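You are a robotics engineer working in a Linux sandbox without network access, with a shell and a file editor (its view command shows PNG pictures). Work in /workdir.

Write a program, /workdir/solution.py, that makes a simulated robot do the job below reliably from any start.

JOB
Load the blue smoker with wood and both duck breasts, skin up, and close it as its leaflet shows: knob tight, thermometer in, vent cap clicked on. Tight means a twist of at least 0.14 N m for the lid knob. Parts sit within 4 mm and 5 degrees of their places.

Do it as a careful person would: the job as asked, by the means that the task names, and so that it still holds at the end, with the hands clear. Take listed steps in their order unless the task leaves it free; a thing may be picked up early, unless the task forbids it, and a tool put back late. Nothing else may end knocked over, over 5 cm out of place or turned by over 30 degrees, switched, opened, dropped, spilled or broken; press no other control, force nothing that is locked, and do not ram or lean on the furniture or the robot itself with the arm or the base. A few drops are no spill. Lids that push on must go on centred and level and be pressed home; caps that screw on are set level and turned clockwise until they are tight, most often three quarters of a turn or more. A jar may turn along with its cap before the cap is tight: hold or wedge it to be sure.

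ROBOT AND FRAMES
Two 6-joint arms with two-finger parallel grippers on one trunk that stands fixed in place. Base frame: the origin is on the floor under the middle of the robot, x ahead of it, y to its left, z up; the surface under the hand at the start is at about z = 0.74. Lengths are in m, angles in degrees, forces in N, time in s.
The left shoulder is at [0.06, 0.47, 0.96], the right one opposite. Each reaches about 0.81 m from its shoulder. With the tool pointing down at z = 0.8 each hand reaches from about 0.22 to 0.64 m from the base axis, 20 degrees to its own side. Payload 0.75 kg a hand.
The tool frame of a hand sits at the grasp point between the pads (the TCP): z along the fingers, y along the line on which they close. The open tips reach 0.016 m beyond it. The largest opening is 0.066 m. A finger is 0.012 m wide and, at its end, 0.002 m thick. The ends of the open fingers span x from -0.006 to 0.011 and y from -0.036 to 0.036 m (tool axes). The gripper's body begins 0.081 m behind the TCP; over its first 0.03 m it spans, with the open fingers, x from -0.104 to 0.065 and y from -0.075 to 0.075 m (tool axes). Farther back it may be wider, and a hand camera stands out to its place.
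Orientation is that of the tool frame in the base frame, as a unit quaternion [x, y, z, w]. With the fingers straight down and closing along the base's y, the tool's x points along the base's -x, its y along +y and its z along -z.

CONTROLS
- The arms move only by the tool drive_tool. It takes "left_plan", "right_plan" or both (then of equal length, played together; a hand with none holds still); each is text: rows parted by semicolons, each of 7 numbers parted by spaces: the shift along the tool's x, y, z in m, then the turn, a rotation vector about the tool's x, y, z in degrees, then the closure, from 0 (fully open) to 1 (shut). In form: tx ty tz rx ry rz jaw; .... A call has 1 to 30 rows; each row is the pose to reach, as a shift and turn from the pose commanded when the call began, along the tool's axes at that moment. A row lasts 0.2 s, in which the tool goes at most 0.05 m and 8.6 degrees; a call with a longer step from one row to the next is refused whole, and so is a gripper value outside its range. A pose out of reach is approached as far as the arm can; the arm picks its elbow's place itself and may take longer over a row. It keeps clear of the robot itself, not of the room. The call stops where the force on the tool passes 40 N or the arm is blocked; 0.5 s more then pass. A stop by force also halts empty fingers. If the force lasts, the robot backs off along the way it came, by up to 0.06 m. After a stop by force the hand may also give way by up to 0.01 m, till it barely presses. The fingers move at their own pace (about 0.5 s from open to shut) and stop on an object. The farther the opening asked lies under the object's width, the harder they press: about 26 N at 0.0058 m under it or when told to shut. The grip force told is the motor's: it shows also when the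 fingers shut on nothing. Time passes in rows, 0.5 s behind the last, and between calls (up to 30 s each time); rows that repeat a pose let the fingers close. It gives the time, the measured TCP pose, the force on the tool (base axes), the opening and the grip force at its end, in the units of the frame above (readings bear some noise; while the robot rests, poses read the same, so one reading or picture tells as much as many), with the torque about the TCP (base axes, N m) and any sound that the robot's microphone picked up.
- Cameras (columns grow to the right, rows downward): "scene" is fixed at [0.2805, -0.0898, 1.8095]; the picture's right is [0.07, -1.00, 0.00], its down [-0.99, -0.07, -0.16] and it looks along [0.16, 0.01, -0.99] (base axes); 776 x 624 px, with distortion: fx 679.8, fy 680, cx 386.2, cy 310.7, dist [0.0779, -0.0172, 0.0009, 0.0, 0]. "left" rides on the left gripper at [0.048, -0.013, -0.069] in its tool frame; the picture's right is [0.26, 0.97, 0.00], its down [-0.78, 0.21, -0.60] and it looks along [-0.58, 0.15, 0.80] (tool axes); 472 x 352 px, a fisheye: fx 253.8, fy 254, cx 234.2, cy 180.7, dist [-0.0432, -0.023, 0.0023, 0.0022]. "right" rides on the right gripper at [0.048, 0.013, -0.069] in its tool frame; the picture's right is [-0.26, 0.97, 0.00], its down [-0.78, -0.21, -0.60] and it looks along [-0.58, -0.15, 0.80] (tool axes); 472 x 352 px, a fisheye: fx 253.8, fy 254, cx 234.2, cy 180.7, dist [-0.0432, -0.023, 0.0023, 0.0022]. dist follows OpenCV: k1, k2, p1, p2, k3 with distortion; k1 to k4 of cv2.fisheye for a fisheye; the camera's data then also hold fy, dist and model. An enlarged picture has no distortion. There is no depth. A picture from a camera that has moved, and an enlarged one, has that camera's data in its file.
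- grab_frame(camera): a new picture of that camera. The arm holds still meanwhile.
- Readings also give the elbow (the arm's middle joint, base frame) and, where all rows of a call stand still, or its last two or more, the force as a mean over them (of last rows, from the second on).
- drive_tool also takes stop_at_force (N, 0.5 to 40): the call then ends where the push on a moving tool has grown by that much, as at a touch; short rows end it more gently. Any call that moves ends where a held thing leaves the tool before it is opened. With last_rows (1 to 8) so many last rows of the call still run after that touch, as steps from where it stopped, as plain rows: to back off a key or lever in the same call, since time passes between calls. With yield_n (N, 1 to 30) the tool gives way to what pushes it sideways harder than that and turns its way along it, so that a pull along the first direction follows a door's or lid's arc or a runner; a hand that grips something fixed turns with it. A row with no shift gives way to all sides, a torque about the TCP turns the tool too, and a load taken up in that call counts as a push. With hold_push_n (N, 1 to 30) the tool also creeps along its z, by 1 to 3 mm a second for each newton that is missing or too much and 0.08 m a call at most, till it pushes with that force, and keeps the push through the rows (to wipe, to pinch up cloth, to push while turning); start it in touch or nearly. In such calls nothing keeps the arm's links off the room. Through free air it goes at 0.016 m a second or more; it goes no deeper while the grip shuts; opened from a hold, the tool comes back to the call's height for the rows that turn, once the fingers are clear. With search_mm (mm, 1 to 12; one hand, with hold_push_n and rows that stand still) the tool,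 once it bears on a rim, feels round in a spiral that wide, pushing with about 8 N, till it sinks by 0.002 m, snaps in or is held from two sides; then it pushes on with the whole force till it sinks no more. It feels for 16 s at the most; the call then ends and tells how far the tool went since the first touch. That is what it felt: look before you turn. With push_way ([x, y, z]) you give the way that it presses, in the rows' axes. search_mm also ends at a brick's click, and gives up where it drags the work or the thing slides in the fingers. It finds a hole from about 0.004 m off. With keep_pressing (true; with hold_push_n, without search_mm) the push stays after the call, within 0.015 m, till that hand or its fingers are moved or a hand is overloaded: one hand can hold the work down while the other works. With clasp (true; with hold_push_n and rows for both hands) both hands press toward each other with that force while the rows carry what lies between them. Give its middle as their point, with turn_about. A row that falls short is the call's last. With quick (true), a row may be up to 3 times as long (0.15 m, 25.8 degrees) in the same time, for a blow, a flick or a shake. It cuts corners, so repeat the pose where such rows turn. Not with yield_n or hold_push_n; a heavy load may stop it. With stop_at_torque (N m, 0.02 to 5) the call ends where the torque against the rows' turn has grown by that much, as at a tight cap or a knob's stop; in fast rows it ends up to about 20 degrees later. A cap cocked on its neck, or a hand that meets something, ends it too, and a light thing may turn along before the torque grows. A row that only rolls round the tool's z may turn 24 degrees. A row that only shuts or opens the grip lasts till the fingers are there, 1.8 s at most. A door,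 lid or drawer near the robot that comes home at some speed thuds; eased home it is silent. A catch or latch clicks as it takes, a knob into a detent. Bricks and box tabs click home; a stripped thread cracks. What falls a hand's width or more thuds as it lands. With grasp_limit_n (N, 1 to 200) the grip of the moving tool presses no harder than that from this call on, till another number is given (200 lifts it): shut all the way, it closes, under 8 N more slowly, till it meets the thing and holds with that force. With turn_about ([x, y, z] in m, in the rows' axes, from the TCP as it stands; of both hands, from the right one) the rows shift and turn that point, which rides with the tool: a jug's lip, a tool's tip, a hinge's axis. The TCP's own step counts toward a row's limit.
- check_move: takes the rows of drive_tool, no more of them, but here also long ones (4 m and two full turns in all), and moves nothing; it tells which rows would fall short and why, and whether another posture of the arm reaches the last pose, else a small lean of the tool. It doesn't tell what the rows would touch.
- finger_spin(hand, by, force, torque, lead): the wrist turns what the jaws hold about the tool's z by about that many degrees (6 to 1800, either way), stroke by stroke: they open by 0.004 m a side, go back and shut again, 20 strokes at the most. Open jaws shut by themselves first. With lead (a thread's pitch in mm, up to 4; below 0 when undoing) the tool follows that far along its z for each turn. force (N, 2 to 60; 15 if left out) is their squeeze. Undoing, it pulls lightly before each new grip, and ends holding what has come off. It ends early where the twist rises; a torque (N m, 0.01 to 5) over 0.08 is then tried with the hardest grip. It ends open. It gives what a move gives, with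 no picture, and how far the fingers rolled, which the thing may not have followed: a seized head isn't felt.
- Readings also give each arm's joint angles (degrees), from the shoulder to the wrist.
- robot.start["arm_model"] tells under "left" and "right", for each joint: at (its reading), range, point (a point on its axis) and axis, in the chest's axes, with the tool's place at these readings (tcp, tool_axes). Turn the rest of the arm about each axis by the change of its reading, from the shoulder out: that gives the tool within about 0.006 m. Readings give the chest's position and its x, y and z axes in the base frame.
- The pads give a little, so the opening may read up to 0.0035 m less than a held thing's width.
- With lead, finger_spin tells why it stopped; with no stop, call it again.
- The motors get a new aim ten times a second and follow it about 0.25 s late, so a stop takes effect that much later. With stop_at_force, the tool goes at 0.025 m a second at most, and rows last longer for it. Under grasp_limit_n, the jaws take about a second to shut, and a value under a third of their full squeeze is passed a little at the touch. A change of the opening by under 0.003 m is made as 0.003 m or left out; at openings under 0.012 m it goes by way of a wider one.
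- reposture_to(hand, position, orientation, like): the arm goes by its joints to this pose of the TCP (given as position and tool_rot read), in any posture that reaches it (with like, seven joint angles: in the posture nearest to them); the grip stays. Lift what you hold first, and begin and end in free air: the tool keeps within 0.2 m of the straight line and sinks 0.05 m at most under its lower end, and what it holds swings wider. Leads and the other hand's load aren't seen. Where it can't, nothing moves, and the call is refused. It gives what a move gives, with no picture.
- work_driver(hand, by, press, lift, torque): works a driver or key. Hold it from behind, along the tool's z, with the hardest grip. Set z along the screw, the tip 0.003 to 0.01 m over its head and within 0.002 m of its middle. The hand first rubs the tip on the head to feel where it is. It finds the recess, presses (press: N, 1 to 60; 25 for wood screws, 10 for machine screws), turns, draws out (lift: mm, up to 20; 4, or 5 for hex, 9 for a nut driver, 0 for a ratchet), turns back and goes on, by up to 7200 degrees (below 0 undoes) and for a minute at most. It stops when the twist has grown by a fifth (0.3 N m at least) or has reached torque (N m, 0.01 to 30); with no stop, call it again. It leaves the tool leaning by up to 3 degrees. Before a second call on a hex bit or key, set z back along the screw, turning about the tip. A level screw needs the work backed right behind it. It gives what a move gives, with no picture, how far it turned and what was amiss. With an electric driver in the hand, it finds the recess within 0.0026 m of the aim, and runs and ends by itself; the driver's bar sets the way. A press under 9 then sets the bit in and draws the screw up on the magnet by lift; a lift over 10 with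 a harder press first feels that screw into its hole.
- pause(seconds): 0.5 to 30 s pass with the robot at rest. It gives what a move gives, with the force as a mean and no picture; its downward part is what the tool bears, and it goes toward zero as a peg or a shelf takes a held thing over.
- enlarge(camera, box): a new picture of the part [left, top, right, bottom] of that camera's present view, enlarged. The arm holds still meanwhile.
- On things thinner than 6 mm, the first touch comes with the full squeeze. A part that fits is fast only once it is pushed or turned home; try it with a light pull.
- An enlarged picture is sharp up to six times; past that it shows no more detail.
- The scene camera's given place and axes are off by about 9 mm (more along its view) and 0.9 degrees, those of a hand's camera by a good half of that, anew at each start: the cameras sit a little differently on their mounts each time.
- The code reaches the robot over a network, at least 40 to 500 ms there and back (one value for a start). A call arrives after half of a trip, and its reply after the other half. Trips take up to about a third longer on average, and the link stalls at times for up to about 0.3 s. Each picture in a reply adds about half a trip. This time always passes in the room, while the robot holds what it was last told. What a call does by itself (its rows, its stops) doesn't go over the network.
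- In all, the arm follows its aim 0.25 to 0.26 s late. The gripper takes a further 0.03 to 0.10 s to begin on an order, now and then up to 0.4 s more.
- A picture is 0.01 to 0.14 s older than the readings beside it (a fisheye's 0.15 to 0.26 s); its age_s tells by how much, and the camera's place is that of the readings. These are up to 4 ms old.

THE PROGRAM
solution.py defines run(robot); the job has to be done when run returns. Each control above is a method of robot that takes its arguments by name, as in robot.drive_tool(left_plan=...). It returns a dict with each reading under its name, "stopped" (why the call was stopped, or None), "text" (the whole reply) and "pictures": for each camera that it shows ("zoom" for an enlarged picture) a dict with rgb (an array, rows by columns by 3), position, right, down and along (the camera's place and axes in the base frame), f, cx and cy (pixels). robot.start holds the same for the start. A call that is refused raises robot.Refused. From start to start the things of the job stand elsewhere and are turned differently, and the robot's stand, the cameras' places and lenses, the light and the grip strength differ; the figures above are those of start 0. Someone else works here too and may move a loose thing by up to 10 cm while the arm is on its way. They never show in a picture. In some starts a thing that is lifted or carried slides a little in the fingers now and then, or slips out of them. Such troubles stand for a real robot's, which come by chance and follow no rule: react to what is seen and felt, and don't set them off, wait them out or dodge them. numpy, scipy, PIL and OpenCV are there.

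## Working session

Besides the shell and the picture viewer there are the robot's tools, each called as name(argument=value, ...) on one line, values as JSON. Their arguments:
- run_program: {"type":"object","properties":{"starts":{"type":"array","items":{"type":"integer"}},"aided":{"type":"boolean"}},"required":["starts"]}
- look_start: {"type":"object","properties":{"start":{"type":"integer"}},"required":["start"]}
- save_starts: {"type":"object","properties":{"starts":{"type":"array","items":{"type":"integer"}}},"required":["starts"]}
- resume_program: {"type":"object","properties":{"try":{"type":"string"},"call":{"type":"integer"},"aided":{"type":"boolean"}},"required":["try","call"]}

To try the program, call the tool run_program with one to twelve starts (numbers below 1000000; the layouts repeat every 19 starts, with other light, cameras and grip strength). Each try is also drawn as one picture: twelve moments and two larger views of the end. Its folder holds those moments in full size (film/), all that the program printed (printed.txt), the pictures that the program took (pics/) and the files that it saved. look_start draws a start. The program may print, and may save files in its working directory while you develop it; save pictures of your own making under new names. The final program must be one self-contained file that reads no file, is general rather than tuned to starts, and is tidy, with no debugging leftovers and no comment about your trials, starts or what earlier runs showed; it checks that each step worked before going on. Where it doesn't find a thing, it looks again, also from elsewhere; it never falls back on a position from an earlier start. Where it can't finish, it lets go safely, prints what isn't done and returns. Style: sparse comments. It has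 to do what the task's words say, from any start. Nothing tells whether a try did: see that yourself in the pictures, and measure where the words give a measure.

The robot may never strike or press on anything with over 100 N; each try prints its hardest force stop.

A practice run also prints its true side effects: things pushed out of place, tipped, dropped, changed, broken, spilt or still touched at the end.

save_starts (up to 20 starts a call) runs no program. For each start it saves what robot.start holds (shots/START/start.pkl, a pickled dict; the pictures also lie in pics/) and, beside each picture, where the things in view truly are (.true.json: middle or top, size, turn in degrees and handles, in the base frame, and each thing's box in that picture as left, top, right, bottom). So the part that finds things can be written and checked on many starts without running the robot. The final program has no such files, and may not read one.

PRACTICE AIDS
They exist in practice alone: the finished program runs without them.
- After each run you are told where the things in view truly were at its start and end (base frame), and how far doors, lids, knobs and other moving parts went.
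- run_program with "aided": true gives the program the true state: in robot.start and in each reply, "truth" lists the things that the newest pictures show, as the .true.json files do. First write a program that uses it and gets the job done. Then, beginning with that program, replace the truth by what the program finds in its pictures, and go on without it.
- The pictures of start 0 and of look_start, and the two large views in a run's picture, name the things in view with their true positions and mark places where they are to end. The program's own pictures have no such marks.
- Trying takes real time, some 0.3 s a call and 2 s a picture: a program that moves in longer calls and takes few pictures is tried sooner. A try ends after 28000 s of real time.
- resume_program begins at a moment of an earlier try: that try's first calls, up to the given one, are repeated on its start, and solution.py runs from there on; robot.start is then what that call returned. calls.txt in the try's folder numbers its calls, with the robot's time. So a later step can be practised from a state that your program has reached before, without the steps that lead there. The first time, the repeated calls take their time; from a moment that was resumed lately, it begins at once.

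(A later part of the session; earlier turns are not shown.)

run_program(starts=[269,270,271,272,273,274,275,277,278,279,280,281], aided=true)

```text
start 269: the program ran to its end; ended at 1141 s after 779 calls; force stops 0; side effects: none; picture: runs/068_start269/film.png
truly, at the start (base frame, m): smoker pan middle [0.587, 0.065, 0.771], turned -88.0 degrees; cherry wood block middle [0.383, -0.21, 0.748], turned -95.0 degrees; cherry wood block middle [0.33, -0.077, 0.748], turned -69.0 degrees; cherry wood block middle [0.439, -0.209, 0.748], turned 155.0 degrees; drip guard middle [0.583, -0.099, 0.758], turned -91.0 degrees; wire smoker grid middle [0.599, -0.25, 0.755], turned -88.0 degrees; cured duck breast middle [0.394, 0.267, 0.761], turned -85.0 degrees; cured duck breast middle [0.412, 0.124, 0.761], turned -81.0 degrees; smoker lid middle [0.591, 0.261, 0.766], turned -96.0 degrees; lid thermometer middle [0.441, -0.072, 0.772], turned -107.0 degrees; lid knob middle [0.294, -0.327, 0.754], turned 175.0 degrees; vent cap middle [0.429, -0.11, 0.788], turned 73.0 degrees; narrow meat board middle [0.403, 0.196, 0.744], turned -83.0 degrees; thermometer stand middle [0.436, -0.089, 0.76], turned -107.0 degrees; smoked duck chunk middle [0.449, -0.374, 0.762], turned 99.0 degrees
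truly, at the end (base frame, m): smoker pan middle [0.295, -0.037, 0.771], turned -90.0 degrees; smoker lid middle [0.296, -0.037, 0.821], turned -90.0 degrees; lid thermometer middle [0.38, -0.036, 0.835], turned -91.0 degrees; lid knob middle [0.296, -0.037, 0.849], turned 138.0 degrees; vent cap middle [0.226, -0.036, 0.844], turned 138.0 degrees
The smoker is loaded and closed.

start 270: the program ran to its end; ended at 1401 s after 941 calls; force stops 0; side effects: none; picture: runs/068_start270/film.png
truly, at the start (base frame, m): smoker pan middle [0.61, 0.065, 0.771], turned -88.0 degrees; cherry wood block middle [0.331, -0.005, 0.748], turned -20.0 degrees; cherry wood block middle [0.519, -0.069, 0.748], turned -132.0 degrees; cherry wood block middle [0.594, -0.057, 0.748], turned 55.0 degrees; drip guard middle [0.305, -0.191, 0.758], turned -16.0 degrees; wire smoker grid middle [0.571, -0.202, 0.755], turned -94.0 degrees; cured duck breast middle [0.425, 0.246, 0.761], turned -89.0 degrees; cured duck breast middle [0.433, 0.102, 0.761], turned -85.0 degrees; smoker lid middle [0.597, 0.243, 0.766], turned -92.0 degrees; lid thermometer middle [0.431, -0.053, 0.772], turned -85.0 degrees; lid knob middle [0.424, -0.285, 0.754], turned 83.0 degrees; vent cap middle [0.435, -0.093, 0.788], turned 95.0 degrees; thermometer stand middle [0.432, -0.071, 0.76], turned -85.0 degrees; narrow meat board middle [0.429, 0.174, 0.744], turned -87.0 degrees; smoked duck chunk middle [0.449, -0.374, 0.762], turned 99.0 degrees; smoked duck chunk middle [0.523, -0.374, 0.762], turned 90.0 degrees
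truly, at the end (base frame, m): smoker pan middle [0.3, -0.051, 0.771], turned -90.0 degrees; smoker lid middle [0.3, -0.05, 0.821], turned -90.0 degrees; lid thermometer middle [0.383, -0.05, 0.835], turned -91.0 degrees; lid knob middle [0.3, -0.05, 0.849], turned -1.0 degrees; vent cap middle [0.23, -0.05, 0.844], turned 80.0 degrees
Setback: the right arm stopped: stopped in row 8 (right hand): the held thing left the tool; the commanded pose is now the measured one.
The cap is 5.5 mm and 0.0 degrees off its place.
The smoker is loaded and closed.

start 271: the program ran to its end; ended at 2108 s after 1271 calls; force stops 2, the hardest at 40 N; side effects: sm vent is still touched; picture: runs/068_start271/film.png
truly, at the start (base frame, m): smoker pan middle [0.599, 0.115, 0.771], turned -82.0 degrees; cherry wood block middle [0.339, 0.116, 0.748], turned 110.0 degrees; cherry wood block middle [0.426, -0.236, 0.748], turned 125.0 degrees; cherry wood block middle [0.318, 0.031, 0.748], turned -24.0 degrees; drip guard middle [0.612, -0.048, 0.758], turned -90.0 degrees; wire smoker grid middle [0.592, -0.2, 0.755], turned -91.0 degrees; cured duck breast middle [0.431, 0.302, 0.761], turned -92.0 degrees; cured duck breast middle [0.431, 0.158, 0.761], turned -88.0 degrees; smoker lid middle [0.587, 0.299, 0.766], turned -87.0 degrees; lid thermometer middle [0.421, 0.024, 0.772], turned -77.0 degrees; lid knob middle [0.325, -0.191, 0.754], turned 115.0 degrees; vent cap middle [0.43, -0.014, 0.788], turned 103.0 degrees; thermometer stand middle [0.425, 0.007, 0.76], turned -77.0 degrees; narrow meat board middle [0.431, 0.23, 0.744], turned -90.0 degrees; smoked duck chunk middle [0.449, -0.324, 0.762], turned 99.0 degrees; smoked duck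 chunk middle [0.523, -0.324, 0.762], turned 90.0 degrees
truly, at the end (base frame, m): smoker pan middle [0.3, -0.005, 0.771], turned -89.0 degrees; drip guard middle [0.3, -0.005, 0.762], turned -89.0 degrees; smoker lid middle [0.3, -0.006, 0.821], turned -89.0 degrees; lid thermometer middle [0.416, -0.14, 0.772], turned -91.0 degrees; lid knob middle [0.3, -0.006, 0.849], turned 56.0 degrees
Setback: the block is not where it was.
Setback: the grid is not seen in the hand.
Setback: the left arm stopped: stopped in row 11 (left hand): the held thing left the tool; the commanded pose is now the measured one.
The cap is 3.7 mm and 0.0 degrees off its place.
Setback: the cap is nowhere to be seen.
The cap is 3.2 mm and 0.0 degrees off its place.
Setback: the cap is nowhere to be seen.
Setback: the cap is nowhere to be seen.
Setback: the cap is not where it was.
Setback: the cap is nowhere to be seen.
Setback: the cap is not where it was.
Setback: the cap is not where it was.
Setback: the cap is not where it was.
Not done: put in the cap, put in the thermometer, click the cap on, put the stand back.

start 272: the program ran to its end; ended at 1883 s after 1210 calls; force stops 0; side effects: none; picture: runs/068_start272/film.png
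truly, at the start (base frame, m): smoker pan middle [0.589, 0.183, 0.771], turned -97.0 degrees; cherry wood block middle [0.375, -0.054, 0.748], turned 80.0 degrees; cherry wood block middle [0.431, 0.106, 0.748], turned 125.0 degrees; cherry wood block middle [0.367, -0.139, 0.748], turned -65.0 degrees; drip guard middle [0.608, 0.016, 0.758], turned -98.0 degrees; wire smoker grid middle [0.606, -0.142, 0.755], turned -87.0 degrees; cured duck breast middle [0.416, 0.374, 0.761], turned -93.0 degrees; cured duck breast middle [0.414, 0.23, 0.761], turned -89.0 degrees; smoker lid middle [0.592, 0.356, 0.766], turned -87.0 degrees; lid thermometer middle [0.426, 0.038, 0.772], turned -129.0 degrees; lid knob middle [0.344, -0.227, 0.754], turned -109.0 degrees; vent cap middle [0.4, 0.007, 0.788], turned 51.0 degrees; thermometer stand middle [0.414, 0.024, 0.76], turned -129.0 degrees; narrow meat board middle [0.415, 0.302, 0.744], turned -91.0 degrees; smoked duck chunk middle [0.523, -0.274, 0.762], turned 90.0 degrees; smoked duck chunk middle [0.486, -0.326, 0.762], turned -81.0 degrees
truly, at the end (base frame, m): smoker pan middle [0.304, 0.011, 0.771], turned -90.0 degrees; smoker lid middle [0.303, 0.011, 0.821], turned -90.0 degrees; lid thermometer middle [0.386, 0.011, 0.835], turned -90.0 degrees; lid knob middle [0.303, 0.011, 0.849], turned -151.0 degrees; vent cap middle [0.233, 0.011, 0.844], turned 24.0 degrees
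The cap is 7.8 mm and 0.0 degrees off its place.
Setback: the fingers closed to 28 mm on the cap.
Setback: the fingers closed to 28 mm on the cap.
Setback: the right arm stopped: stopped in row 4 (right hand): the held thing left the tool; the commanded pose is now the measured one.
Not done: put the stand back.

start 273: the program ran to its end; ended at 1298 s after 951 calls; force stops 0; side effects: none; picture: runs/068_start273/film.png
truly, at the start (base frame, m): smoker pan middle [0.596, 0.068, 0.771], turned -81.0 degrees; cherry wood block middle [0.358, -0.097, 0.748], turned 112.0 degrees; cherry wood block middle [0.451, -0.285, 0.748], turned -169.0 degrees; cherry wood block middle [0.365, -0.152, 0.748], turned 63.0 degrees; drip guard middle [0.604, -0.093, 0.758], turned -94.0 degrees; wire smoker grid middle [0.599, -0.249, 0.755], turned -85.0 degrees; cured duck breast middle [0.41, 0.262, 0.761], turned -94.0 degrees; cured duck breast middle [0.406, 0.118, 0.761], turned -90.0 degrees; smoker lid middle [0.597, 0.245, 0.766], turned -90.0 degrees; lid thermometer middle [0.426, -0.021, 0.772], turned -90.0 degrees; lid knob middle [0.298, -0.074, 0.754], turned -139.0 degrees; vent cap middle [0.425, -0.061, 0.788], turned 90.0 degrees; narrow meat board middle [0.408, 0.19, 0.744], turned -92.0 degrees; thermometer stand middle [0.426, -0.039, 0.76], turned -90.0 degrees; smoked duck chunk middle [0.449, -0.374, 0.762], turned 99.0 degrees
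truly, at the end (base frame, m): smoker pan middle [0.295, -0.036, 0.771], turned -89.0 degrees; smoker lid middle [0.296, -0.037, 0.821], turned -89.0 degrees; lid thermometer middle [0.379, -0.036, 0.835], turned -89.0 degrees; lid knob middle [0.296, -0.037, 0.849], turned -175.0 degrees; vent cap middle [0.226, -0.039, 0.844], turned -124.0 degrees
Setback: the right arm stopped: stopped in row 7 (right hand): the held thing left the tool; the commanded pose is now the measured one.
The smoker is loaded and closed.

start 274: the program ran to its end; ended at 1727 s after 1165 calls; force stops 0; side effects: none; picture: runs/068_start274/film.png
truly, at the start (base frame, m): smoker pan middle [0.586, -0.045, 0.771], turned -91.0 degrees; cherry wood block middle [0.399, -0.071, 0.748], turned 2.0 degrees; cherry wood block middle [0.344, -0.223, 0.748], turned 157.0 degrees; cherry wood block middle [0.325, -0.124, 0.748], turned 43.0 degrees; drip guard middle [0.593, -0.188, 0.758], turned -90.0 degrees; wire smoker grid middle [0.592, -0.342, 0.755], turned -84.0 degrees; cured duck breast middle [0.416, 0.175, 0.761], turned -93.0 degrees; cured duck breast middle [0.414, 0.031, 0.761], turned -89.0 degrees; smoker lid middle [0.596, 0.12, 0.766], turned -89.0 degrees; lid thermometer middle [0.449, -0.158, 0.772], turned -97.0 degrees; lid knob middle [0.337, -0.286, 0.754], turned -13.0 degrees; vent cap middle [0.444, -0.198, 0.788], turned 83.0 degrees; narrow meat board middle [0.415, 0.103, 0.744], turned -91.0 degrees; thermometer stand middle [0.447, -0.176, 0.76], turned -97.0 degrees
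truly, at the end (base frame, m): smoker pan middle [0.296, -0.126, 0.771], turned -89.0 degrees; smoker lid middle [0.296, -0.125, 0.821], turned -89.0 degrees; lid thermometer middle [0.379, -0.123, 0.835], turned -90.0 degrees; lid knob middle [0.296, -0.125, 0.849], turned -46.0 degrees; vent cap middle [0.226, -0.127, 0.844], turned -34.0 degrees
Setback: the block is not where it was.
The cap is 6.6 mm and 0.0 degrees off its place.
Setback: the cap is not where it was.
The smoker is loaded and closed.

start 275: the program ran to its end; ended at 1675 s after 1000 calls; force stops 1, the hardest at 40 N; side effects: none; picture: runs/068_start275/film.png
truly, at the start (base frame, m): smoker pan middle [0.587, 0.174, 0.771], turned -94.0 degrees; cherry wood block middle [0.433, -0.103, 0.748], turned 140.0 degrees; cherry wood block middle [0.326, 0.056, 0.748], turned 137.0 degrees; cherry wood block middle [0.339, -0.156, 0.748], turned -48.0 degrees; drip guard middle [0.582, -0.001, 0.758], turned -90.0 degrees; wire smoker grid middle [0.589, -0.149, 0.755], turned -91.0 degrees; cured duck breast middle [0.401, 0.362, 0.761], turned -106.0 degrees; cured duck breast middle [0.367, 0.222, 0.761], turned -102.0 degrees; smoker lid middle [0.605, 0.365, 0.766], turned -92.0 degrees; lid thermometer middle [0.431, 0.083, 0.772], turned -86.0 degrees; lid knob middle [0.287, -0.075, 0.754], turned -60.0 degrees; vent cap middle [0.434, 0.043, 0.788], turned 94.0 degrees; narrow meat board middle [0.384, 0.292, 0.744], turned -104.0 degrees; thermometer stand middle [0.432, 0.065, 0.76], turned -86.0 degrees; smoked duck chunk middle [0.449, -0.274, 0.762], turned 99.0 degrees; smoked duck chunk middle [0.523, -0.274, 0.762], turned 90.0 degrees
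truly, at the end (base frame, m): smoker pan middle [0.3, 0.002, 0.771], turned -91.0 degrees; smoker lid middle [0.301, 0.001, 0.821], turned -91.0 degrees; lid thermometer middle [0.385, 0.001, 0.835], turned -89.0 degrees; lid knob middle [0.301, 0.001, 0.849], turned -163.0 degrees; vent cap middle [0.231, 0.002, 0.844], turned 92.0 degrees
Setback: the block is not where it was.
Setback: the left arm stopped: stopped in row 3 (left hand): the force on the tool passed its limit at 40 N (the readings are from after the stop); the commanded pose is now the measured one.
The smoker is loaded and closed.

start 277: the program ran to its end; ended at 1459 s after 789 calls; force stops 0; side effects: none; picture: runs/068_start277/film.png
truly, at the start (base frame, m): smoker pan middle [0.596, 0.059, 0.771], turned -92.0 degrees; cherry wood block middle [0.312, 0.049, 0.748], turned -174.0 degrees; cherry wood block middle [0.28, 0.0, 0.748], turned -4.0 degrees; cherry wood block middle [0.35, -0.242, 0.748], turned 172.0 degrees; drip guard middle [0.576, -0.1, 0.758], turned -99.0 degrees; wire smoker grid middle [0.549, -0.265, 0.755], turned -90.0 degrees; cured duck breast middle [0.419, 0.246, 0.761], turned -95.0 degrees; cured duck breast middle [0.411, 0.102, 0.761], turned -91.0 degrees; smoker lid middle [0.595, 0.245, 0.766], turned -77.0 degrees; lid thermometer middle [0.427, -0.014, 0.772], turned -92.0 degrees; lid knob middle [0.296, -0.327, 0.754], turned 75.0 degrees; vent cap middle [0.426, -0.054, 0.788], turned 88.0 degrees; thermometer stand middle [0.427, -0.032, 0.76], turned -92.0 degrees; narrow meat board middle [0.415, 0.174, 0.744], turned -93.0 degrees; smoked duck chunk middle [0.449, -0.374, 0.762], turned 99.0 degrees; smoked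 duck chunk middle [0.523, -0.374, 0.762], turned 90.0 degrees
truly, at the end (base frame, m): smoker pan middle [0.292, -0.058, 0.771], turned -89.0 degrees; smoker lid middle [0.293, -0.057, 0.821], turned -89.0 degrees; lid thermometer middle [0.376, -0.056, 0.835], turned -89.0 degrees; lid knob middle [0.293, -0.057, 0.849], turned -22.0 degrees; vent cap middle [0.223, -0.059, 0.844], turned 153.0 degrees
The smoker is loaded and closed.

start 278: the program ran to its end; ended at 2291 s after 1444 calls; force stops 0; side effects: none; picture: runs/068_start278/film.png
truly, at the start (base frame, m): smoker pan middle [0.605, 0.167, 0.771], turned -89.0 degrees; cherry wood block middle [0.369, -0.054, 0.748], turned 169.0 degrees; cherry wood block middle [0.405, -0.194, 0.748], turned -90.0 degrees; cherry wood block middle [0.34, -0.269, 0.748], turned 113.0 degrees; drip guard middle [0.604, 0.016, 0.758], turned -91.0 degrees; wire smoker grid middle [0.615, -0.156, 0.755], turned -95.0 degrees; cured duck breast middle [0.382, 0.371, 0.761], turned -84.0 degrees; cured duck breast middle [0.403, 0.228, 0.761], turned -80.0 degrees; smoker lid middle [0.594, 0.33, 0.766], turned -84.0 degrees; lid thermometer middle [0.457, 0.04, 0.772], turned -93.0 degrees; lid knob middle [0.275, 0.119, 0.754], turned 153.0 degrees; vent cap middle [0.455, 0.0, 0.788], turned 87.0 degrees; thermometer stand middle [0.456, 0.022, 0.76], turned -93.0 degrees; narrow meat board middle [0.392, 0.3, 0.744], turned -82.0 degrees; smoked duck chunk middle [0.449, -0.274, 0.762], turned 99.0 degrees; smoked duck chunk middle [0.523, -0.274, 0.762], turned 90.0 degrees
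truly, at the end (base frame, m): smoker pan middle [0.301, -0.001, 0.771], turned -90.0 degrees; smoker lid middle [0.3, -0.001, 0.821], turned -90.0 degrees; lid thermometer middle [0.383, -0.002, 0.835], turned -90.0 degrees; lid knob middle [0.3, -0.001, 0.849], turned 16.0 degrees; vent cap middle [0.23, -0.001, 0.844], turned 163.0 degrees
Setback: the left arm stopped: stopped in row 9 (left hand): the held thing left the tool; the commanded pose is now the measured one.
Setback: the left arm stopped: stopped in row 10 (left hand): the held thing left the tool; the commanded pose is now the measured one.
The cap is 6.6 mm and 0.0 degrees off its place.
Setback: the cap is nowhere to be seen.
Setback: the fingers closed to 28 mm on the cap.
The smoker is loaded and closed.

start 279: the program ran to its end; ended at 1422 s after 938 calls; force stops 0; side effects: none; picture: runs/068_start279/film.png
truly, at the start (base frame, m): smoker pan middle [0.604, 0.157, 0.771], turned -88.0 degrees; cherry wood block middle [0.426, -0.151, 0.748], turned 155.0 degrees; cherry wood block middle [0.356, -0.145, 0.748], turned -119.0 degrees; cherry wood block middle [0.29, -0.219, 0.748], turned 53.0 degrees; drip guard middle [0.589, 0.012, 0.758], turned -91.0 degrees; wire smoker grid middle [0.618, -0.152, 0.755], turned -90.0 degrees; cured duck breast middle [0.383, 0.341, 0.761], turned -92.0 degrees; cured duck breast middle [0.382, 0.197, 0.761], turned -88.0 degrees; smoker lid middle [0.594, 0.328, 0.766], turned -98.0 degrees; lid thermometer middle [0.406, 0.074, 0.772], turned -60.0 degrees; lid knob middle [0.352, -0.046, 0.754], turned -124.0 degrees; vent cap middle [0.426, 0.039, 0.788], turned 120.0 degrees; narrow meat board middle [0.382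, 0.269, 0.744], turned -90.0 degrees; thermometer stand middle [0.415, 0.058, 0.76], turned -60.0 degrees; smoked duck chunk middle [0.449, -0.274, 0.762], turned 99.0 degrees; smoked duck chunk middle [0.523, -0.274, 0.762], turned 90.0 degrees
truly, at the end (base frame, m): smoker pan middle [0.306, -0.004, 0.771], turned -89.0 degrees; smoker lid middle [0.306, -0.004, 0.821], turned -89.0 degrees; lid thermometer middle [0.389, -0.003, 0.835], turned -89.0 degrees; lid knob middle [0.306, -0.004, 0.849], turned 151.0 degrees; vent cap middle [0.236, -0.006, 0.844], turned 98.0 degrees
The duck is 7.4 mm and 3.8 degrees off its place.
Setback: the lid sits askew.
The cap is 4.6 mm and 0.0 degrees off its place.
The smoker is loaded and closed.

start 280: the program ran to its end; ended at 1586 s after 924 calls; force stops 1, the hardest at 40 N; side effects: none; picture: runs/068_start280/film.png
truly, at the start (base frame, m): smoker pan middle [0.603, 0.168, 0.771], turned -93.0 degrees; cherry wood block middle [0.355, -0.147, 0.748], turned 89.0 degrees; cherry wood block middle [0.433, -0.037, 0.748], turned -65.0 degrees; cherry wood block middle [0.329, -0.257, 0.748], turned -77.0 degrees; drip guard middle [0.585, 0.006, 0.758], turned -95.0 degrees; wire smoker grid middle [0.57, -0.152, 0.755], turned -86.0 degrees; cured duck breast middle [0.399, 0.337, 0.761], turned -106.0 degrees; cured duck breast middle [0.365, 0.197, 0.761], turned -102.0 degrees; smoker lid middle [0.587, 0.355, 0.766], turned -92.0 degrees; lid thermometer middle [0.39, 0.078, 0.772], turned -61.0 degrees; lid knob middle [0.276, -0.031, 0.754], turned 84.0 degrees; vent cap middle [0.409, 0.043, 0.788], turned 119.0 degrees; thermometer stand middle [0.399, 0.062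, 0.76], turned -61.0 degrees; smoked duck chunk middle [0.449, -0.274, 0.762], turned 99.0 degrees; smoked duck chunk middle [0.523, -0.274, 0.762], turned 90.0 degrees; narrow meat board middle [0.382, 0.267, 0.744], turned -104.0 degrees
truly, at the end (base frame, m): smoker pan middle [0.3, -0.003, 0.771], turned -89.0 degrees; smoker lid middle [0.3, -0.004, 0.821], turned -89.0 degrees; lid thermometer middle [0.384, -0.003, 0.835], turned -90.0 degrees; lid knob middle [0.3, -0.004, 0.849], turned -24.0 degrees; vent cap middle [0.23, -0.005, 0.844], turned 90.0 degrees
Setback: the left arm stopped: stopped in row 5 (left hand): the held thing left the tool; the commanded pose is now the measured one.
Setback: the knob is not where it was.
Setback: the left arm stopped: stopped in row 12 (left hand): the held thing left the tool; the commanded pose is now the measured one.
The smoker is loaded and closed.

start 281: the program ran to its end; ended at 2679 s after 1542 calls; force stops 3, the hardest at 48 N; side effects: none; picture: runs/068_start281/film.png
truly, at the start (base frame, m): smoker pan middle [0.599, 0.066, 0.771], turned -82.0 degrees; cherry wood block middle [0.313, -0.303, 0.748], turned 30.0 degrees; cherry wood block middle [0.396, -0.091, 0.748], turned -89.0 degrees; cherry wood block middle [0.353, -0.224, 0.748], turned 93.0 degrees; drip guard middle [0.615, -0.093, 0.758], turned -89.0 degrees; wire smoker grid middle [0.607, -0.252, 0.755], turned -90.0 degrees; cured duck breast middle [0.376, 0.236, 0.761], turned -83.0 degrees; cured duck breast middle [0.398, 0.094, 0.761], turned -79.0 degrees; smoker lid middle [0.596, 0.255, 0.766], turned -89.0 degrees; lid thermometer middle [0.466, -0.065, 0.772], turned -106.0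 degrees; lid knob middle [0.368, -0.162, 0.754], turned -32.0 degrees; vent cap middle [0.455, -0.103, 0.788], turned 74.0 degrees; narrow meat board middle [0.387, 0.165, 0.744], turned -81.0 degrees; thermometer stand middle [0.461, -0.082, 0.76], turned -106.0 degrees
truly, at the end (base frame, m): smoker pan middle [0.297, -0.059, 0.771], turned -90.0 degrees; smoker lid middle [0.298, -0.058, 0.821], turned -90.0 degrees; lid thermometer middle [0.381, -0.058, 0.835], turned -91.0 degrees; lid knob middle [0.298, -0.058, 0.849], turned -129.0 degrees; vent cap middle [0.228, -0.058, 0.844], turned -103.0 degrees
Setback: the pan is not where it was.
Setback: the left arm stopped: stopped in row 7 (left hand): the held thing left the tool; the commanded pose is now the measured one.
Setback: the right arm stopped: out of reach.
The cap is 5.3 mm and 0.0 degrees off its place.
Setback: the cap is nowhere to be seen.
The cap is 4.4 mm and 0.0 degrees off its place.
Setback: the right hand bears on something.
The cap is 6.0 mm and 0.0 degrees off its place.
Setback: the cap is nowhere to be seen.
Setback: the fingers meet something beside the cap.
Setback: the cap is not where it was.
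Setback: the cap is nowhere to be seen.
Setback: the right arm stopped: stopped in row 9 (right hand): the force on the tool passed its limit at 40 N (the readings are from after the stop); the commanded pose is now the measured one.
Setback: the fingers meet something beside the cap.
The smoker is loaded and closed.
```

```bash
cd /workdir; cd dev; python3 fin.py 068; cd ..; for s in 270 271 272 274 278 279 281; do echo "== $s"; sed -n '/FORCED OFFSET/,$p' runs/068_start$s/trace.txt | grep -E "FORCED|GRASP cap|INSPECT cap|REST cap|!!!|press .* (snap|stopped)|MERIT cap 0\.[3-9]|AUDIT cap|heard" | awk '/AUDIT/{last=$0; next} {if(last!="" && ($0 ~ /GRASP|MERIT|!!!/)) print substr(last,1,130); last=""; print substr($0,1,130)}' | sed 's/yaw [-0-9.]* //; s/  */ /g' | head -44; done
```

```text
068_start269 bl 1.4/1 bl 1.4/0 bl 1.0/1 gu 1.0/0 gr 1.5/0 du 1.8/0 du 0.8/0 kn 0.0/0 ca 1.1/0 th 1.3/1 stand 36/-15 tw [0.32]
068_start270 bl 2.8/0 bl 1.0/1 bl 1.4/1 gu 2.2/0 gr 2.3/0 du 0.8/0 du 1.8/0 kn 0.0/0 ca 0.5/0 th 0.6/1 stand 42/5 tw [0.33]
068_start271 bl 1.4/1 bl 2.0/1 bl 2.2/1 gu 0.2/0 gr 1.1/0 du 1.0/0 du 1.5/1 kn 0.0/0 ca 337.7/0/t169 ca 11.6/0/t180 stand 164/14 tw [0.31]
068_start272 bl 1.4/1 bl 1.4/1 bl 0.2/1 gu 1.4/1 gr 1.5/0 du 0.6/0 du 1.3/0 kn 0.0/0 ca 0.5/0 th 0.6/0 stand 99/-15 tw [0.3]
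068_start273 bl 1.0/1 bl 1.0/0 bl 1.0/1 gu 1.0/0 gr 2.1/0 du 1.4/1 du 1.9/1 kn 0.0/0 ca 0.9/0 th 0.7/0 stand 11/3 tw [0.33]
068_start274 bl 2.0/0 bl 1.0/0 bl 1.0/0 gu 1.0/0 gr 1.5/0 du 1.4/0 du 2.0/1 kn 0.0/0 ca 0.9/0 th 0.8/1 stand 24/-8 tw [0.3]
068_start275 bl 0.2/1 bl 1.4/1 bl 2.2/2 gu 0.2/1 gr 1.5/0 du 0.8/1 du 1.5/0 kn 0.0/0 ca 0.5/0 th 1.7/2 stand 16/-1 tw [0.35]
068_start277 bl 1.0/0 bl 0.2/0 bl 2.8/1 gu 0.2/0 gr 1.5/0 du 2.7/1 du 1.1/0 kn 0.0/0 ca 0.5/0 th 0.7/0 stand 11/2 tw [0.3]
068_start278 bl 1.4/1 bl 1.4/1 bl 1.0/0 gu 1.4/0 gr 2.1/0 du 0.8/3 du 0.6/0 kn 0.0/0 ca 7.4/0/t40 ca 1.1/0 th 1.2/0 stand 21/-3 tw [0.32]
068_start279 bl 1.0/1 bl 1.4/1 bl 1.0/1 gu 0.2/0 gr 2.1/0 du 0.7/0 du 1.7/1 kn 0.0/0 ca 0.5/0 th 0.7/0 stand 28/14 tw [0.31]
068_start280 bl 1.0/1 bl 2.0/1 bl 2.2/1 gu 1.0/0 gr 2.3/0 du 0.8/2 du 1.7/1 kn 0.0/0 ca 0.5/0 th 1.0/1 stand 32/13 tw [0.42]
068_start281 bl 2.2/0 bl 1.4/0 bl 1.0/1 gu 1.0/0 gr 1.1/0 du 1.3/1 du 2.1/1 kn 0.0/0 ca 303.8/0/t174 ca 0.5/0 th 0.6/1 stand 12/-15 tw [0.32]
== 270
761 FORCED OFFSET [3.3 3. 0. ]
775 REST cap 0.05053180493541731
782 INSPECT cap 0.55 [ 4.5 -67.1 41.5] 5.5 0.0
782 AUDIT cap vs lid err [-0. -2.4 -4.9] tilt est 0.1 true 26 true rel [ 2. -67. 46.5] yaw -148.0
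782 GRASP cap right (45, 0, 8) [229.5 -53.9 836.9]
812 AUDIT cap vs world err [-0.1 -0.4 0.5] tilt est 0.0 true 0 
816 GRASP cap right (-135, 0, 8) [ 256.9 -180.4 740. ]
848 REST cap -0.8283694365762813
855 INSPECT cap 0.98 [ -0.1 -69.5 41.5] 0.6 0.0
855 AUDIT cap vs lid err [ 0.5 -1.1 0.1] tilt est 0.1 true 0 true rel [ -1. -70. 41.5] yaw 170.0
855 GRASP cap right (45, 0, 17) [227.9 -48.9 836.9]
867 press right 16 {} at [229.3 -49.3 867.3] F [ 0.4 -1.3 20.2] heard: snap
872 INSPECT cap 0.96 [ 0.2 -69.7 40. ] 0.4 0.0
== 271
776 FORCED OFFSET [-1.7 -3.7 0. ]
789 REST cap -1.1871998344063286
796 INSPECT cap 0 [ -2.3 -72.9 41.5] 3.7 0.0
796 AUDIT cap vs lid err [ 25.1 -25. 2. ] tilt est 0.2 true 180 true rel [-27.7 -97.5 39.5] yaw 30.0
796 !!! the cap is nowhere to be seen 
804 AUDIT cap vs world err [-4.4 1.7 0.8] tilt est 3.8 true 180 
804 MERIT cap 0.68 0.33
805 GRASP cap left (0, 0, 8) [199.1 22.8 835.4]
833 REST cap -1.5202554590222235
840 INSPECT cap 0.99 [ -0.5 -71.5 41.5] 1.5 0.0
840 AUDIT cap vs lid err [-0.5 -0.7 -9.8] tilt est 0.2 true 180 true rel [ -1.2 -71. 51.5] yaw -67.0
840 GRASP cap left (60, 0, 17) [225.1 -3.3 836.8]
865 INSPECT cap 0 [ -1.6 -67.3 41.6] 3.2 0.0
865 AUDIT cap vs lid err [ 207.7 -206.6 -167.8] tilt est 0.2 true 169 true rel [-211.8 -271.3 209.5] yaw -127.0
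865 !!! the cap is nowhere to be seen 
923 !!! the cap is nowhere to be seen 
951 AUDIT cap vs world err [ 564.3 -527.5 -262.4] tilt est 179.8 true 172 
951 MERIT cap 0.34 0.33
953 GRASP cap right (45, 145, 7) [ 589.3 -326.4 757.1]
958 !!! the cap is not where it was 
1043 !!! the cap is nowhere to be seen 
1101 MERIT cap 0.32 0.33
1117 MERIT cap 0.3 0.33
1166 AUDIT cap vs world err [ 648.2 -513.4 -260.5] tilt est 179.9 true 174 
1166 MERIT cap 0.32 0.2
1168 GRASP cap right (135, 145, 7) [ 671.2 -316.4 757. ]
1173 !!! the cap is not where it was 
1178 jump right [ 470. -400. 980.] q [ 8.6 18.9 83.6 -0.1 91.1 9.3] miss [ 0.2 0. 0.1 -0. 0. 0.2] heard: thud
1192 MERIT cap 0.32 0.33
1236 MERIT cap 0.35 0.2
1238 GRASP cap right (-45, 145, 7) [ 669. -315.3 757. ]
1243 !!! the cap is not where it was 
1262 MERIT cap 0.33 0.33
1264 GRASP cap right (-45, 135, 7) [ 666.1 -314.9 757. ]
1269 !!! the cap is not where it was 
== 272
739 FORCED OFFSET [2.9 3.8 0. ]
761 REST cap 2.7818568302648146
768 INSPECT cap 0.54 [ 7.6 -68.5 41.5] 7.8 0.0
768 AUDIT cap vs lid err [ 0.5 -2.4 -3.9] tilt est 0.2 true 39 true rel [ 5. -69. 45.5] yaw -169.0
768 GRASP cap right (60, 0, 8) [232.8 4.8 836.6]
779 AUDIT cap vs world err [-3.1 0.5 -3.8] tilt est 0.2 true 39 
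782 !!! the fingers closed to 28 mm on the cap 
787 GRASP cap right (75, 0, 8) [231.6 6.3 836.6]
799 AUDIT cap vs world err [-2.4 -0. -3.8] tilt est 0.2 true 39 
802 !!! the fingers closed to 28 mm on the cap 
807 GRASP cap right (165, 0, 8) [232. 4.9 836.7]
829 AUDIT cap vs world err [ 0.1 2.2 -0.4] tilt est 1.5 true 62 
834 !!! the right arm stopped: stopped in row 4 (right hand): the held thing left the tool; the commanded pose is now the measured
888 AUDIT cap vs world err [-1.3 1.1 0.5] tilt est 0.0 true 0 
888 MERIT cap 0.85 0.33
889 GRASP cap right (90, 0, 4.5) [245.7 -97.9 740. ]
915 REST cap -0.625886111068553
922 INSPECT cap 1.0 [ 0. -69.8 41.5] 0.3 0.0
922 AUDIT cap vs lid err [ 0.2 -0.3 0.2] tilt est 0.2 true 0 true rel [ -0. -70. 41.5] yaw 113.0
922 GRASP cap left (0, 0, 17) [231.7 11.3 836.7]
937 press left 16 {} at [232.4 5.7 867.6] F [-2.1 2.4 18.7] heard: snap
942 INSPECT cap 1.0 [ 0.1 -69.7 40. ] 0.4 0.0
== 274
709 FORCED OFFSET [-0.1 4.5 0. ]
721 REST cap -2.9245857561654702
728 INSPECT cap 0.54 [ 3.3 -64.3 41.5] 6.6 0.0
728 AUDIT cap vs lid err [ 0.7 0.6 -3.8] tilt est 0.2 true 36 true rel [ 2.9 -65.1 45.5] yaw -119.0
728 GRASP cap right (-150, 0, 8) [ 232.4 -129.5 836.7]
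762 AUDIT cap vs world err [-2.9 1.2 -3.5] tilt est 0.0 true 90 
766 GRASP cap right (-150, 0, 8) [253.1 10.2 740. ]
773 !!! the cap is not where it was 
781 AUDIT cap vs world err [ 2.1 -0. -0. ] tilt est 90.3 true 90 
781 MERIT cap 0.56 0.33
782 GRASP cap left (0, 95, 7) [266.5 7.7 752. ]
817 AUDIT cap vs world err [ 2. -0.4 0.1] tilt est 89.7 true 90 
817 MERIT cap 0.59 0.33
818 GRASP cap left (0, 85, 7) [280.8 13.9 752. ]
857 AUDIT cap vs world err [ 1.5 -0.7 -0.1] tilt est 90.3 true 90 
857 MERIT cap 0.61 0.33
858 GRASP cap left (0, 95, 7) [281.3 11.7 752. ]
895 AUDIT cap vs world err [ 1.5 -0. 0. ] tilt est 89.9 true 90 
895 MERIT cap 0.59 0.33
896 GRASP cap left (0, 95, 7) [282.3 9.3 752. ]
930 AUDIT cap vs world err [ 1.5 -0.6 -0.1] tilt est 90.5 true 90 
930 MERIT cap 0.61 0.33
931 GRASP cap left (0, 95, 7) [280.3 11.6 752. ]
967 AUDIT cap vs world err [ 1.7 -0.6 -0. ] tilt est 89.9 true 90 
967 MERIT cap 0.59 0.33
968 GRASP cap left (180, 95, 7) [281.5 11.7 752. ]
1001 AUDIT cap vs world err [ 2. -1. 0.] tilt est 89.9 true 90 
1001 MERIT cap 0.59 0.33
1002 GRASP cap left (0, 55, 7) [267.1 6.8 752. ]
1037 AUDIT cap vs world err [ 2. -0.4 0.5] tilt est 0.0 true 0 
1037 MERIT cap 0.9 0.33
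1038 GRASP cap right (0, 0, 8) [277. 11.6 740. ]
1069 REST cap -1.1652932089352817
1076 INSPECT cap 0.98 [ 0. -70. 41.5] 0.1 0.0
1076 AUDIT cap vs lid err [0. 1.8 0.1] tilt est 0.2 true 0 true rel [ 0.8 -70. 41.5] yaw 54.0
1076 GRASP cap right (0, 0, 17) [ 225.6 -126.2 836.8]
1090 press right 10 {} at [ 228.7 -126.1 867.6] F [-2. -2.2 16. ] heard: snap
1095 INSPECT cap 1.0 [ -0. -70. 40.] 0.1 0.0
== 278
748 FORCED OFFSET [4.9 0.2 0. ]
764 REST cap -0.038768286360323145
771 INSPECT cap 0 [ 6.5 -69.7 41.5] 6.6 0.0
771 AUDIT cap vs lid err [ 0.3 -0.5 -3.6] tilt est 0.5 true 40 true rel [ 5. -70. 45.5] yaw 157.0
771 !!! the cap is nowhere to be seen 
813 AUDIT cap vs world err [ 1.8 -4.3 -3.5] tilt est 0.5 true 40 
813 MERIT cap 0.54 0.33
815 GRASP cap right (45, 0, 8) [232.8 -10.3 837. ]
827 AUDIT cap vs world err [ 4. -4.2 -3.5] tilt est 0.5 true 40 
830 !!! the fingers closed to 28 mm on the cap 
842 AUDIT cap vs world err [ 0.3 -2.8 0.4] tilt est 179.0 true 180 
842 MERIT cap 0.9 0.33
843 GRASP cap right (0, 145, 7) [226.2 -41.8 851.9]
875 AUDIT cap vs world err [ 0.7 -3. -0. ] tilt est 89.9 true 90 
875 MERIT cap 0.77 0.33
876 GRASP cap right (180, 95, 7) [ 251.1 -149.3 752. ]
913 AUDIT cap vs world err [-0. -2.9 -0. ] tilt est 90.1 true 90 
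913 MERIT cap 0.64 0.33
914 GRASP cap right (0, 85, 7) [ 252.4 -143. 752. ]
946 AUDIT cap vs world err [-0. -3. -0.] tilt est 89.8 true 90 
946 MERIT cap 0.67 0.33
947 GRASP cap right (180, 95, 7) [ 248.3 -146.3 751.9]
980 AUDIT cap vs world err [-0.5 -3.4 -0.1] tilt est 90.3 true 90 
980 MERIT cap 0.62 0.33
981 GRASP cap right (0, 85, 7) [ 252.9 -142.6 752. ]
1017 AUDIT cap vs world err [ 0.5 -2.9 -0. ] tilt est 89.9 true 90 
1017 MERIT cap 0.67 0.33
1018 GRASP cap right (180, 95, 7) [ 250.8 -144.3 752. ]
1052 AUDIT cap vs world err [-0.1 -3.2 -0. ] tilt est 90.3 true 90 
1052 MERIT cap 0.65 0.33
1053 GRASP cap right (0, 85, 7) [ 251.2 -143.5 752. ]
1087 AUDIT cap vs world err [ 0.8 -3.6 0. ] tilt est 89.9 true 90 
1087 MERIT cap 0.68 0.33
1088 GRASP cap right (180, 95, 7) [ 248.1 -146.9 752. ]
1123 AUDIT cap vs world err [-0. -2.7 -0. ] tilt est 90.2 true 90 
1123 MERIT cap 0.63 0.33
1124 GRASP cap right (0, 85, 7) [ 251.3 -144. 752. ]
1157 AUDIT cap vs world err [ 0.6 -3. -0. ] tilt est 89.9 true 90 
1157 MERIT cap 0.67 0.33
1158 GRASP cap right (180, 95, 7) [ 248.7 -146.4 752. ]
1193 AUDIT cap vs world err [-0.4 -3.1 -0. ] tilt est 90.1 true 90 
1193 MERIT cap 0.62 0.33
1194 GRASP cap right (0, 85, 7) [ 251.8 -143.6 752. ]
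1228 AUDIT cap vs world err [ 0.2 -2.9 0. ] tilt est 89.8 true 90 
== 279
738 FORCED OFFSET [ 2.9 -3.7 0. ]
749 REST cap 8.191698918184784
758 REST cap 0.745160381237838
765 INSPECT cap 0.53 [ 4.6 -69.8 41.5] 4.6 0.0
765 AUDIT cap vs lid err [ 0.3 -1.4 -4.9] tilt est 0.1 true 22 true rel [ 2.8 -70.1 46.5] yaw 174.0
765 GRASP cap right (60, 0, 8) [230.7 -13.1 836.5]
792 AUDIT cap vs world err [-4.8 -4.6 0.5] tilt est 0.0 true 0 
796 GRASP cap right (150, 0, 8) [ 304.2 -135.6 740. ]
823 REST cap -1.2430814587069108
830 INSPECT cap 0.98 [ 0.2 -69.8 41.4] 0.3 0.0
830 AUDIT cap vs lid err [0.2 0.9 0. ] tilt est 0.1 true 0 true rel [ 0.8 -70. 41.5] yaw -173.0
830 GRASP cap left (0, 0, 17) [230.9 -8.7 836.4]
842 press left 16 {} at [231.7 -12.2 868.3] F [ 1. -0.4 18.4] heard: snap
847 INSPECT cap 0.98 [ 0.4 -69.6 40. ] 0.6 0.0
== 281
825 FORCED OFFSET [-2.4 -3.8 0. ]
839 REST cap 0.6042977741893765
846 INSPECT cap 0 [ -4. -73.6 41.5] 5.3 0.0
846 AUDIT cap vs lid err [ 23.5 -23.1 2. ] tilt est 0.0 true 180 true rel [-26.3 -97.5 39.5] yaw 31.0
846 !!! the cap is nowhere to be seen 
853 AUDIT cap vs world err [-2. -0.7 2.2] tilt est 178.7 true 180 
853 MERIT cap 0.74 0.33
854 GRASP cap right (180, 145, 7) [198.1 -31.9 853.7]
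895 AUDIT cap vs world err [-1.1 -1.1 0.4] tilt est 87.6 true 88 
895 MERIT cap 0.68 0.33
896 GRASP cap right (180, 55, 7) [ 246.7 -194.7 752. ]
919 AUDIT cap vs world err [-1.3 -1.5 0.8] tilt est 13.9 true 162 
934 MERIT cap 0.83 0.33
936 GRASP cap right (30, 0, 8) [ 274.5 -316.4 740. ]
959 REST cap 9.980427688612508
970 REST cap 9.470790329779675
977 REST cap 8.29200170628485
982 REST cap 8.421171682508657
995 REST cap 1.2810632614773567
1002 INSPECT cap 1.0 [ -4.4 -69.8 41.6] 4.4 0.0
1002 AUDIT cap vs lid err [ 0.2 1.1 -9.9] tilt est 0.1 true 180 true rel [ -2.8 -70.1 51.5] yaw 21.0
1002 GRASP cap right (90, 0, 8) [224.7 -54.1 837.1]
1021 AUDIT cap vs world err [ 0.4 -1. -1. ] tilt est 0.6 true 177 
1033 GRASP cap right (-165, 0, 8) [ 276.4 -183.1 740.1]
1060 REST cap 0.02436124474809276
1067 INSPECT cap 1.0 [ -1.4 -70.8 41.5] 1.5 0.0
1067 AUDIT cap vs lid err [-0.7 1.7 -9.9] tilt est 0.1 true 180 true rel [ -0. -70. 51.5] yaw 34.0
1067 GRASP cap right (30, 0, 17) [224.2 -57.1 837. ]
1078 !!! the right hand bears on something 
1083 INSPECT cap 1.0 [ -1.9 -70.5 41.6] 1.9 0.0
1083 AUDIT cap vs lid err [-0.4 1.3 -9.8] tilt est 0.1 true 180 true rel [ -1. -70. 51.5] yaw 34.0
1083 GRASP cap right (180, 0, 17) [224.6 -56.4 837.1]
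1100 press right 30 {} at [232.2 -39.8 858.3] F [ 0.4 1.1 27.1] heard: thud
1110 INSPECT cap 0 [ -5.2 -67.2 41.6] 6.0 0.0
1110 AUDIT cap vs lid err [ 209.9 149.6 -167.8] tilt est 0.1 true 174 true rel [ 144. -277. 209.5] yaw 32.0
1110 !!! the cap is nowhere to be seen 
1170 AUDIT cap vs world err [ 53.8 -49.4 -210.1] tilt est 90.4 true 170 
1172 GRASP cap right (0, 45, 7) [ 243. -456.4 752. ]
1181 !!! the fingers meet something beside the cap 
1188 MERIT cap 0.33 0.33
1244 AUDIT cap vs world err [ 46.8 -47. -206.1] tilt est 90.3 true 172 
1246 GRASP cap right (0, 45, 7) [ 235.2 -453.4 752. ]
1251 !!! the cap is not where it was 
1288 jump right [ 320. -400. 980.] q [ 13.7 -9.5 116.5 1.9 80.7 13.2] miss [ 0.2 -0.3 0.2 -0. -0.4 0.2] heard: thud, thud
```

```bash
cd /workdir; grep -n "def audit" -A28 dev/devpre.py; sed -n '/FORCED OFFSET/,$p' runs/068_start278/trace.txt | awk '$1>=870 && $1<=950' | grep -E "GRASP|AUDIT|   as |FIND|look|zoom|MERIT" | cut -c1-170 | head -90
```

```text
20:def audit(world, thing, other):
21-    mid = lambda t: apply(t.place(), [0, 0, t.kind.size[2] / 2])
22-    a = true_of(thing); b = true_of(other) if isinstance(other, Thing) else None
23-    if not a: return
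24-    e = mid(thing) - np.array(a['centre']) * 1000; dy = yaw_of(thing.place()) - a['yaw']; rel = ''
25-    if b:
26-        e = e - (mid(other) - np.array(b['centre']) * 1000); dy -= yaw_of(other.place()) - b['yaw']
27-        rel = 'true rel %s yaw %.1f' % (rz(-b['yaw']) @ (np.array(a['centre']) - b['centre']) * 1000 + [0, 0, (other.kind.size[2] - thing.kind.size[2]) / 2], wrap(a['yaw'] - b['yaw']))
28-    trace('  AUDIT', thing.name, 'vs', other.name if b else 'world', 'err', e, 'yaw %.1f' % wrap(dy, 180), 'tilt est %.1f true' % tilt_of(thing.place()), a['tilt'], rel)
29-class Spy:
30-    def __init__(s, robot): s.robot = robot; s.start = robot.start; s.Refused = robot.Refused; _TRUTH[:] = robot.start.get('truth', [])
31-    def __getattr__(s, name):
32-        def call(**k):
33-            r = getattr(s.robot, name)(**k); _CALLS[0] += 1
34-            if 'truth' in r and r.get('pictures'): _TRUTH[:] = r['truth']
35-            return r
36-        return call
37-def seed_truth(job, truth, noise=0):
38-    count = {}
39-    for t in truth:
40-        sort = NAMES.get(t['name'])
41-        if not sort: continue
42-        count[sort] = count.get(sort, 0) + 1
43-        name = f'{sort} {count[sort]}' if sort in ('block', 'duck') else sort
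44-        th = job.things[name]; th.attach(None, tpose(t), [1.5, 1.5, .3, .1, .1, 1.5])
45-    if not job.things['board'].found:
46-        a, b = (job.things[f'duck {k}'].place() for k in (1, 2)); m = (a + b)[:3, 3] / 2; d = (a - b)[:2, 3] * np.sign(b[1, 3] - a[1, 3])
47-        th = job.things['board']; th.attach(None, flat(m[0], m[1], np.degrees(np.arctan2(d[1], d[0]))), [1.5, 1.5, .3, .1, .1, 1.5])
48-    for n in ('cap', 'thermometer'):
872 FIND cap area [(0.71, array([ 257.4, -137.8]), 90), (0.65, array([ 250., -144.]), 0), (0.63, array([ 250., -142.]), 180)]
873 zoom #302
873    as 90 [ 257.4 -137.8  752. ] None True 0.45 -> [ 256.9 -137.5  752. ] 91
873    as 90 [ 252.2 -133.8  752. ] None True 0.0 -> [ 252.2 -133.8  752. ] 90
873    as 90 [ 245.8 -134.6  752. ] None True 0.77 -> [ 242.8 -135.4  752. ] 91
873    as 90 [ 241.8 -139.8  752. ] None True 0.0 -> [ 241.8 -139.8  752. ] 90
873    as 90 [ 242.6 -146.2  752. ] None True 0.0 -> [ 242.6 -146.3  752. ] 90
873    as 90 [ 247.8 -150.2  752. ] None True 0.08 -> [ 247.8 -150.2  752. ] 90
873    as 90 [ 254.2 -149.4  752. ] None True 0.97 -> [ 251.1 -149.3  752. ] 90
873    as 90 [ 258.2 -144.2  752. ] None True 0.0 -> [ 258.2 -144.2  752. ] 90
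874 zoom #303
874    as 0 [ 250. -144.  740.] None True 0.0 -> [ 250. -144.  740.] 0
875 zoom #304
875    as 180 [ 250. -142.  757.] None True 0.22 -> [ 250. -142.  757.] 180
875   AUDIT cap vs world err [ 0.7 -3.  -0. ] yaw -89.9 tilt est 89.9 true 90 
875 MERIT cap 0.77 0.33
876 zoom #305
876 GRASP cap right (180, 95, 7) [ 251.1 -149.3  752. ]
879 look right #306 at [ 248.9 -144.6  915.7] q [ 57.1   8.  108.6   7.2  61.1 113.4]
881 look right #307 at [ 249.5 -144.5  820.9] q [ 57.1  18.4 115.2   8.4  43.9 111.4]
883 look right #308 at [ 249.1 -144.9  786.2] q [ 57.   23.4 116.    9.3  38.5 109.9]
891 look right #309 at [ 248.8 -146.4  764.7] q [ 56.9  26.5 116.5  10.2  35.1 108.8]
891   AUDIT cap vs world err [ 1.  -3.5 -0.4] yaw -89.8 tilt est 89.7 true 90 
894 look right #310 at [ 247.5 -146.4  786.5] q [ 57.   23.1 116.4   9.5  38.6 109.8]
899 look right #311 at [ 242.1 -138.8  787. ] q [ 63.7  24.4 113.7  -5.8  41.8 -81.5]
899   AUDIT cap vs world err [ 0.4 -3.1 -0.7] yaw 90.0 tilt est 89.7 true 90 
910 FIND cap area [(0.65, array([ 254. , -140.9]), 90), (0.6, array([ 248., -140.]), 0), (0.58, array([ 248., -140.]), 180)]
911 zoom #313
911    as 90 [ 254.  -140.9  752. ] None True 0.86 -> [ 252.4 -143.   752. ] 90
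911    as 90 [ 253.7 -134.4  752. ] None True 0.0 -> [ 253.7 -134.4  752. ] 90
911    as 90 [ 248.9 -130.   752. ] None True 0.48 -> [ 251.7 -129.3  752. ] 88
911    as 90 [ 242.4 -130.3  752. ] None True 0.81 -> [ 238.3 -135.   752. ] 90
911    as 90 [ 238.  -135.1  752. ] None True 0.81 -> [ 238.2 -135.1  752. ] 90
911    as 90 [ 238.3 -141.6  752. ] None True 0.0 -> [ 238.3 -141.6  752. ] 90
911    as 90 [ 243.1 -146.   752. ] None True 0.45 -> [ 241.4 -149.3  752. ] 90
911    as 90 [ 249.6 -145.7  752. ] None True 0.85 -> [ 252.3 -143.1  752. ] 90
912 zoom #314
912    as 0 [ 248. -140.  740.] None True 0.0 -> [ 248. -140.  740.] 0
913 zoom #315
913    as 180 [ 248. -140.  757.] None True 0.22 -> [ 248. -140.  757.] 180
913   AUDIT cap vs world err [-0.  -2.9 -0. ] yaw 89.8 tilt est 90.1 true 90 
913 MERIT cap 0.64 0.33
914 zoom #316
914 GRASP cap right (0, 85, 7) [ 252.4 -143.   752. ]
917 look right #317 at [ 242.1 -136.1  916. ] q [ 64.    9.7 106.2  -4.1  63.5 -84.4]
919 look right #318 at [ 241.8 -135.1  820.7] q [ 64.3  20.1 112.3  -5.9  47.2 -81.6]
921 look right #319 at [ 242.4 -136.7  786. ] q [ 64.2  24.8 113.4  -7.   41.8 -80. ]
924 look right #320 at [ 241.5 -137.   764.1] q [ 64.3  28.  113.5  -7.4  38.6 -78.9]
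924   AUDIT cap vs world err [ 0.3 -2.8 -0.3] yaw 89.2 tilt est 91.1 true 90 
927 look right #321 at [ 242.1 -137.4  785.5] q [ 64.3  24.9 113.3  -7.3  42.  -79.7]
932 look right #322 at [ 246.6 -142.1  787.2] q [ 58.1  23.7 114.9   7.8  40.  112.4]
932   AUDIT cap vs world err [ 1.7 -5.  -0.6] yaw 89.9 tilt est 89.9 true 92 
943 FIND cap area [(0.67, array([ 255.4, -135.8]), 90), (0.63, array([ 248., -140.]), 0), (0.59, array([ 246., -140.]), 180)]
944 zoom #324
944    as 90 [ 255.4 -135.8  752. ] None True 0.47 -> [ 254.2 -134.5  752. ] 91
944    as 90 [ 250.2 -131.8  752. ] None True 0.0 -> [ 250.2 -131.8  752. ] 90
944    as 90 [ 243.8 -132.6  752. ] None True 0.85 -> [ 240.  -132.4  752. ] 91
944    as 90 [ 239.8 -137.8  752. ] None True 0.08 -> [ 239.8 -137.8  752. ] 90
944    as 90 [ 240.6 -144.2  752. ] None True 0.41 -> [ 234.2 -144.2  751.9] 90
944    as 90 [ 245.8 -148.2  752. ] None True 0.0 -> [ 245.8 -148.2  752. ] 90
944    as 90 [ 252.2 -147.4  752. ] None True 0.89 -> [ 248.3 -146.3  751.9] 90
944    as 90 [ 256.2 -142.2  752. ] None True 0.0 -> [ 256.2 -142.2  752. ] 90
945 zoom #325
945    as 0 [ 248. -140.  740.] None True 0.0 -> [ 248. -140.  740.] 0
946 zoom #326
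946    as 180 [ 246. -140.  757.] None True 0.22 -> [ 246. -140.  757.] 180
946   AUDIT cap vs world err [-0. -3. -0.] yaw -90.0 tilt est 89.8 true 90 
946 MERIT cap 0.67 0.33
947 zoom #327
947 GRASP cap right (180, 95, 7) [ 248.3 -146.3  751.9]
950 look right #328 at [ 246.9 -141.1  915.3] q [ 57.7   8.3 108.4   7.1  60.9 114.3]
```

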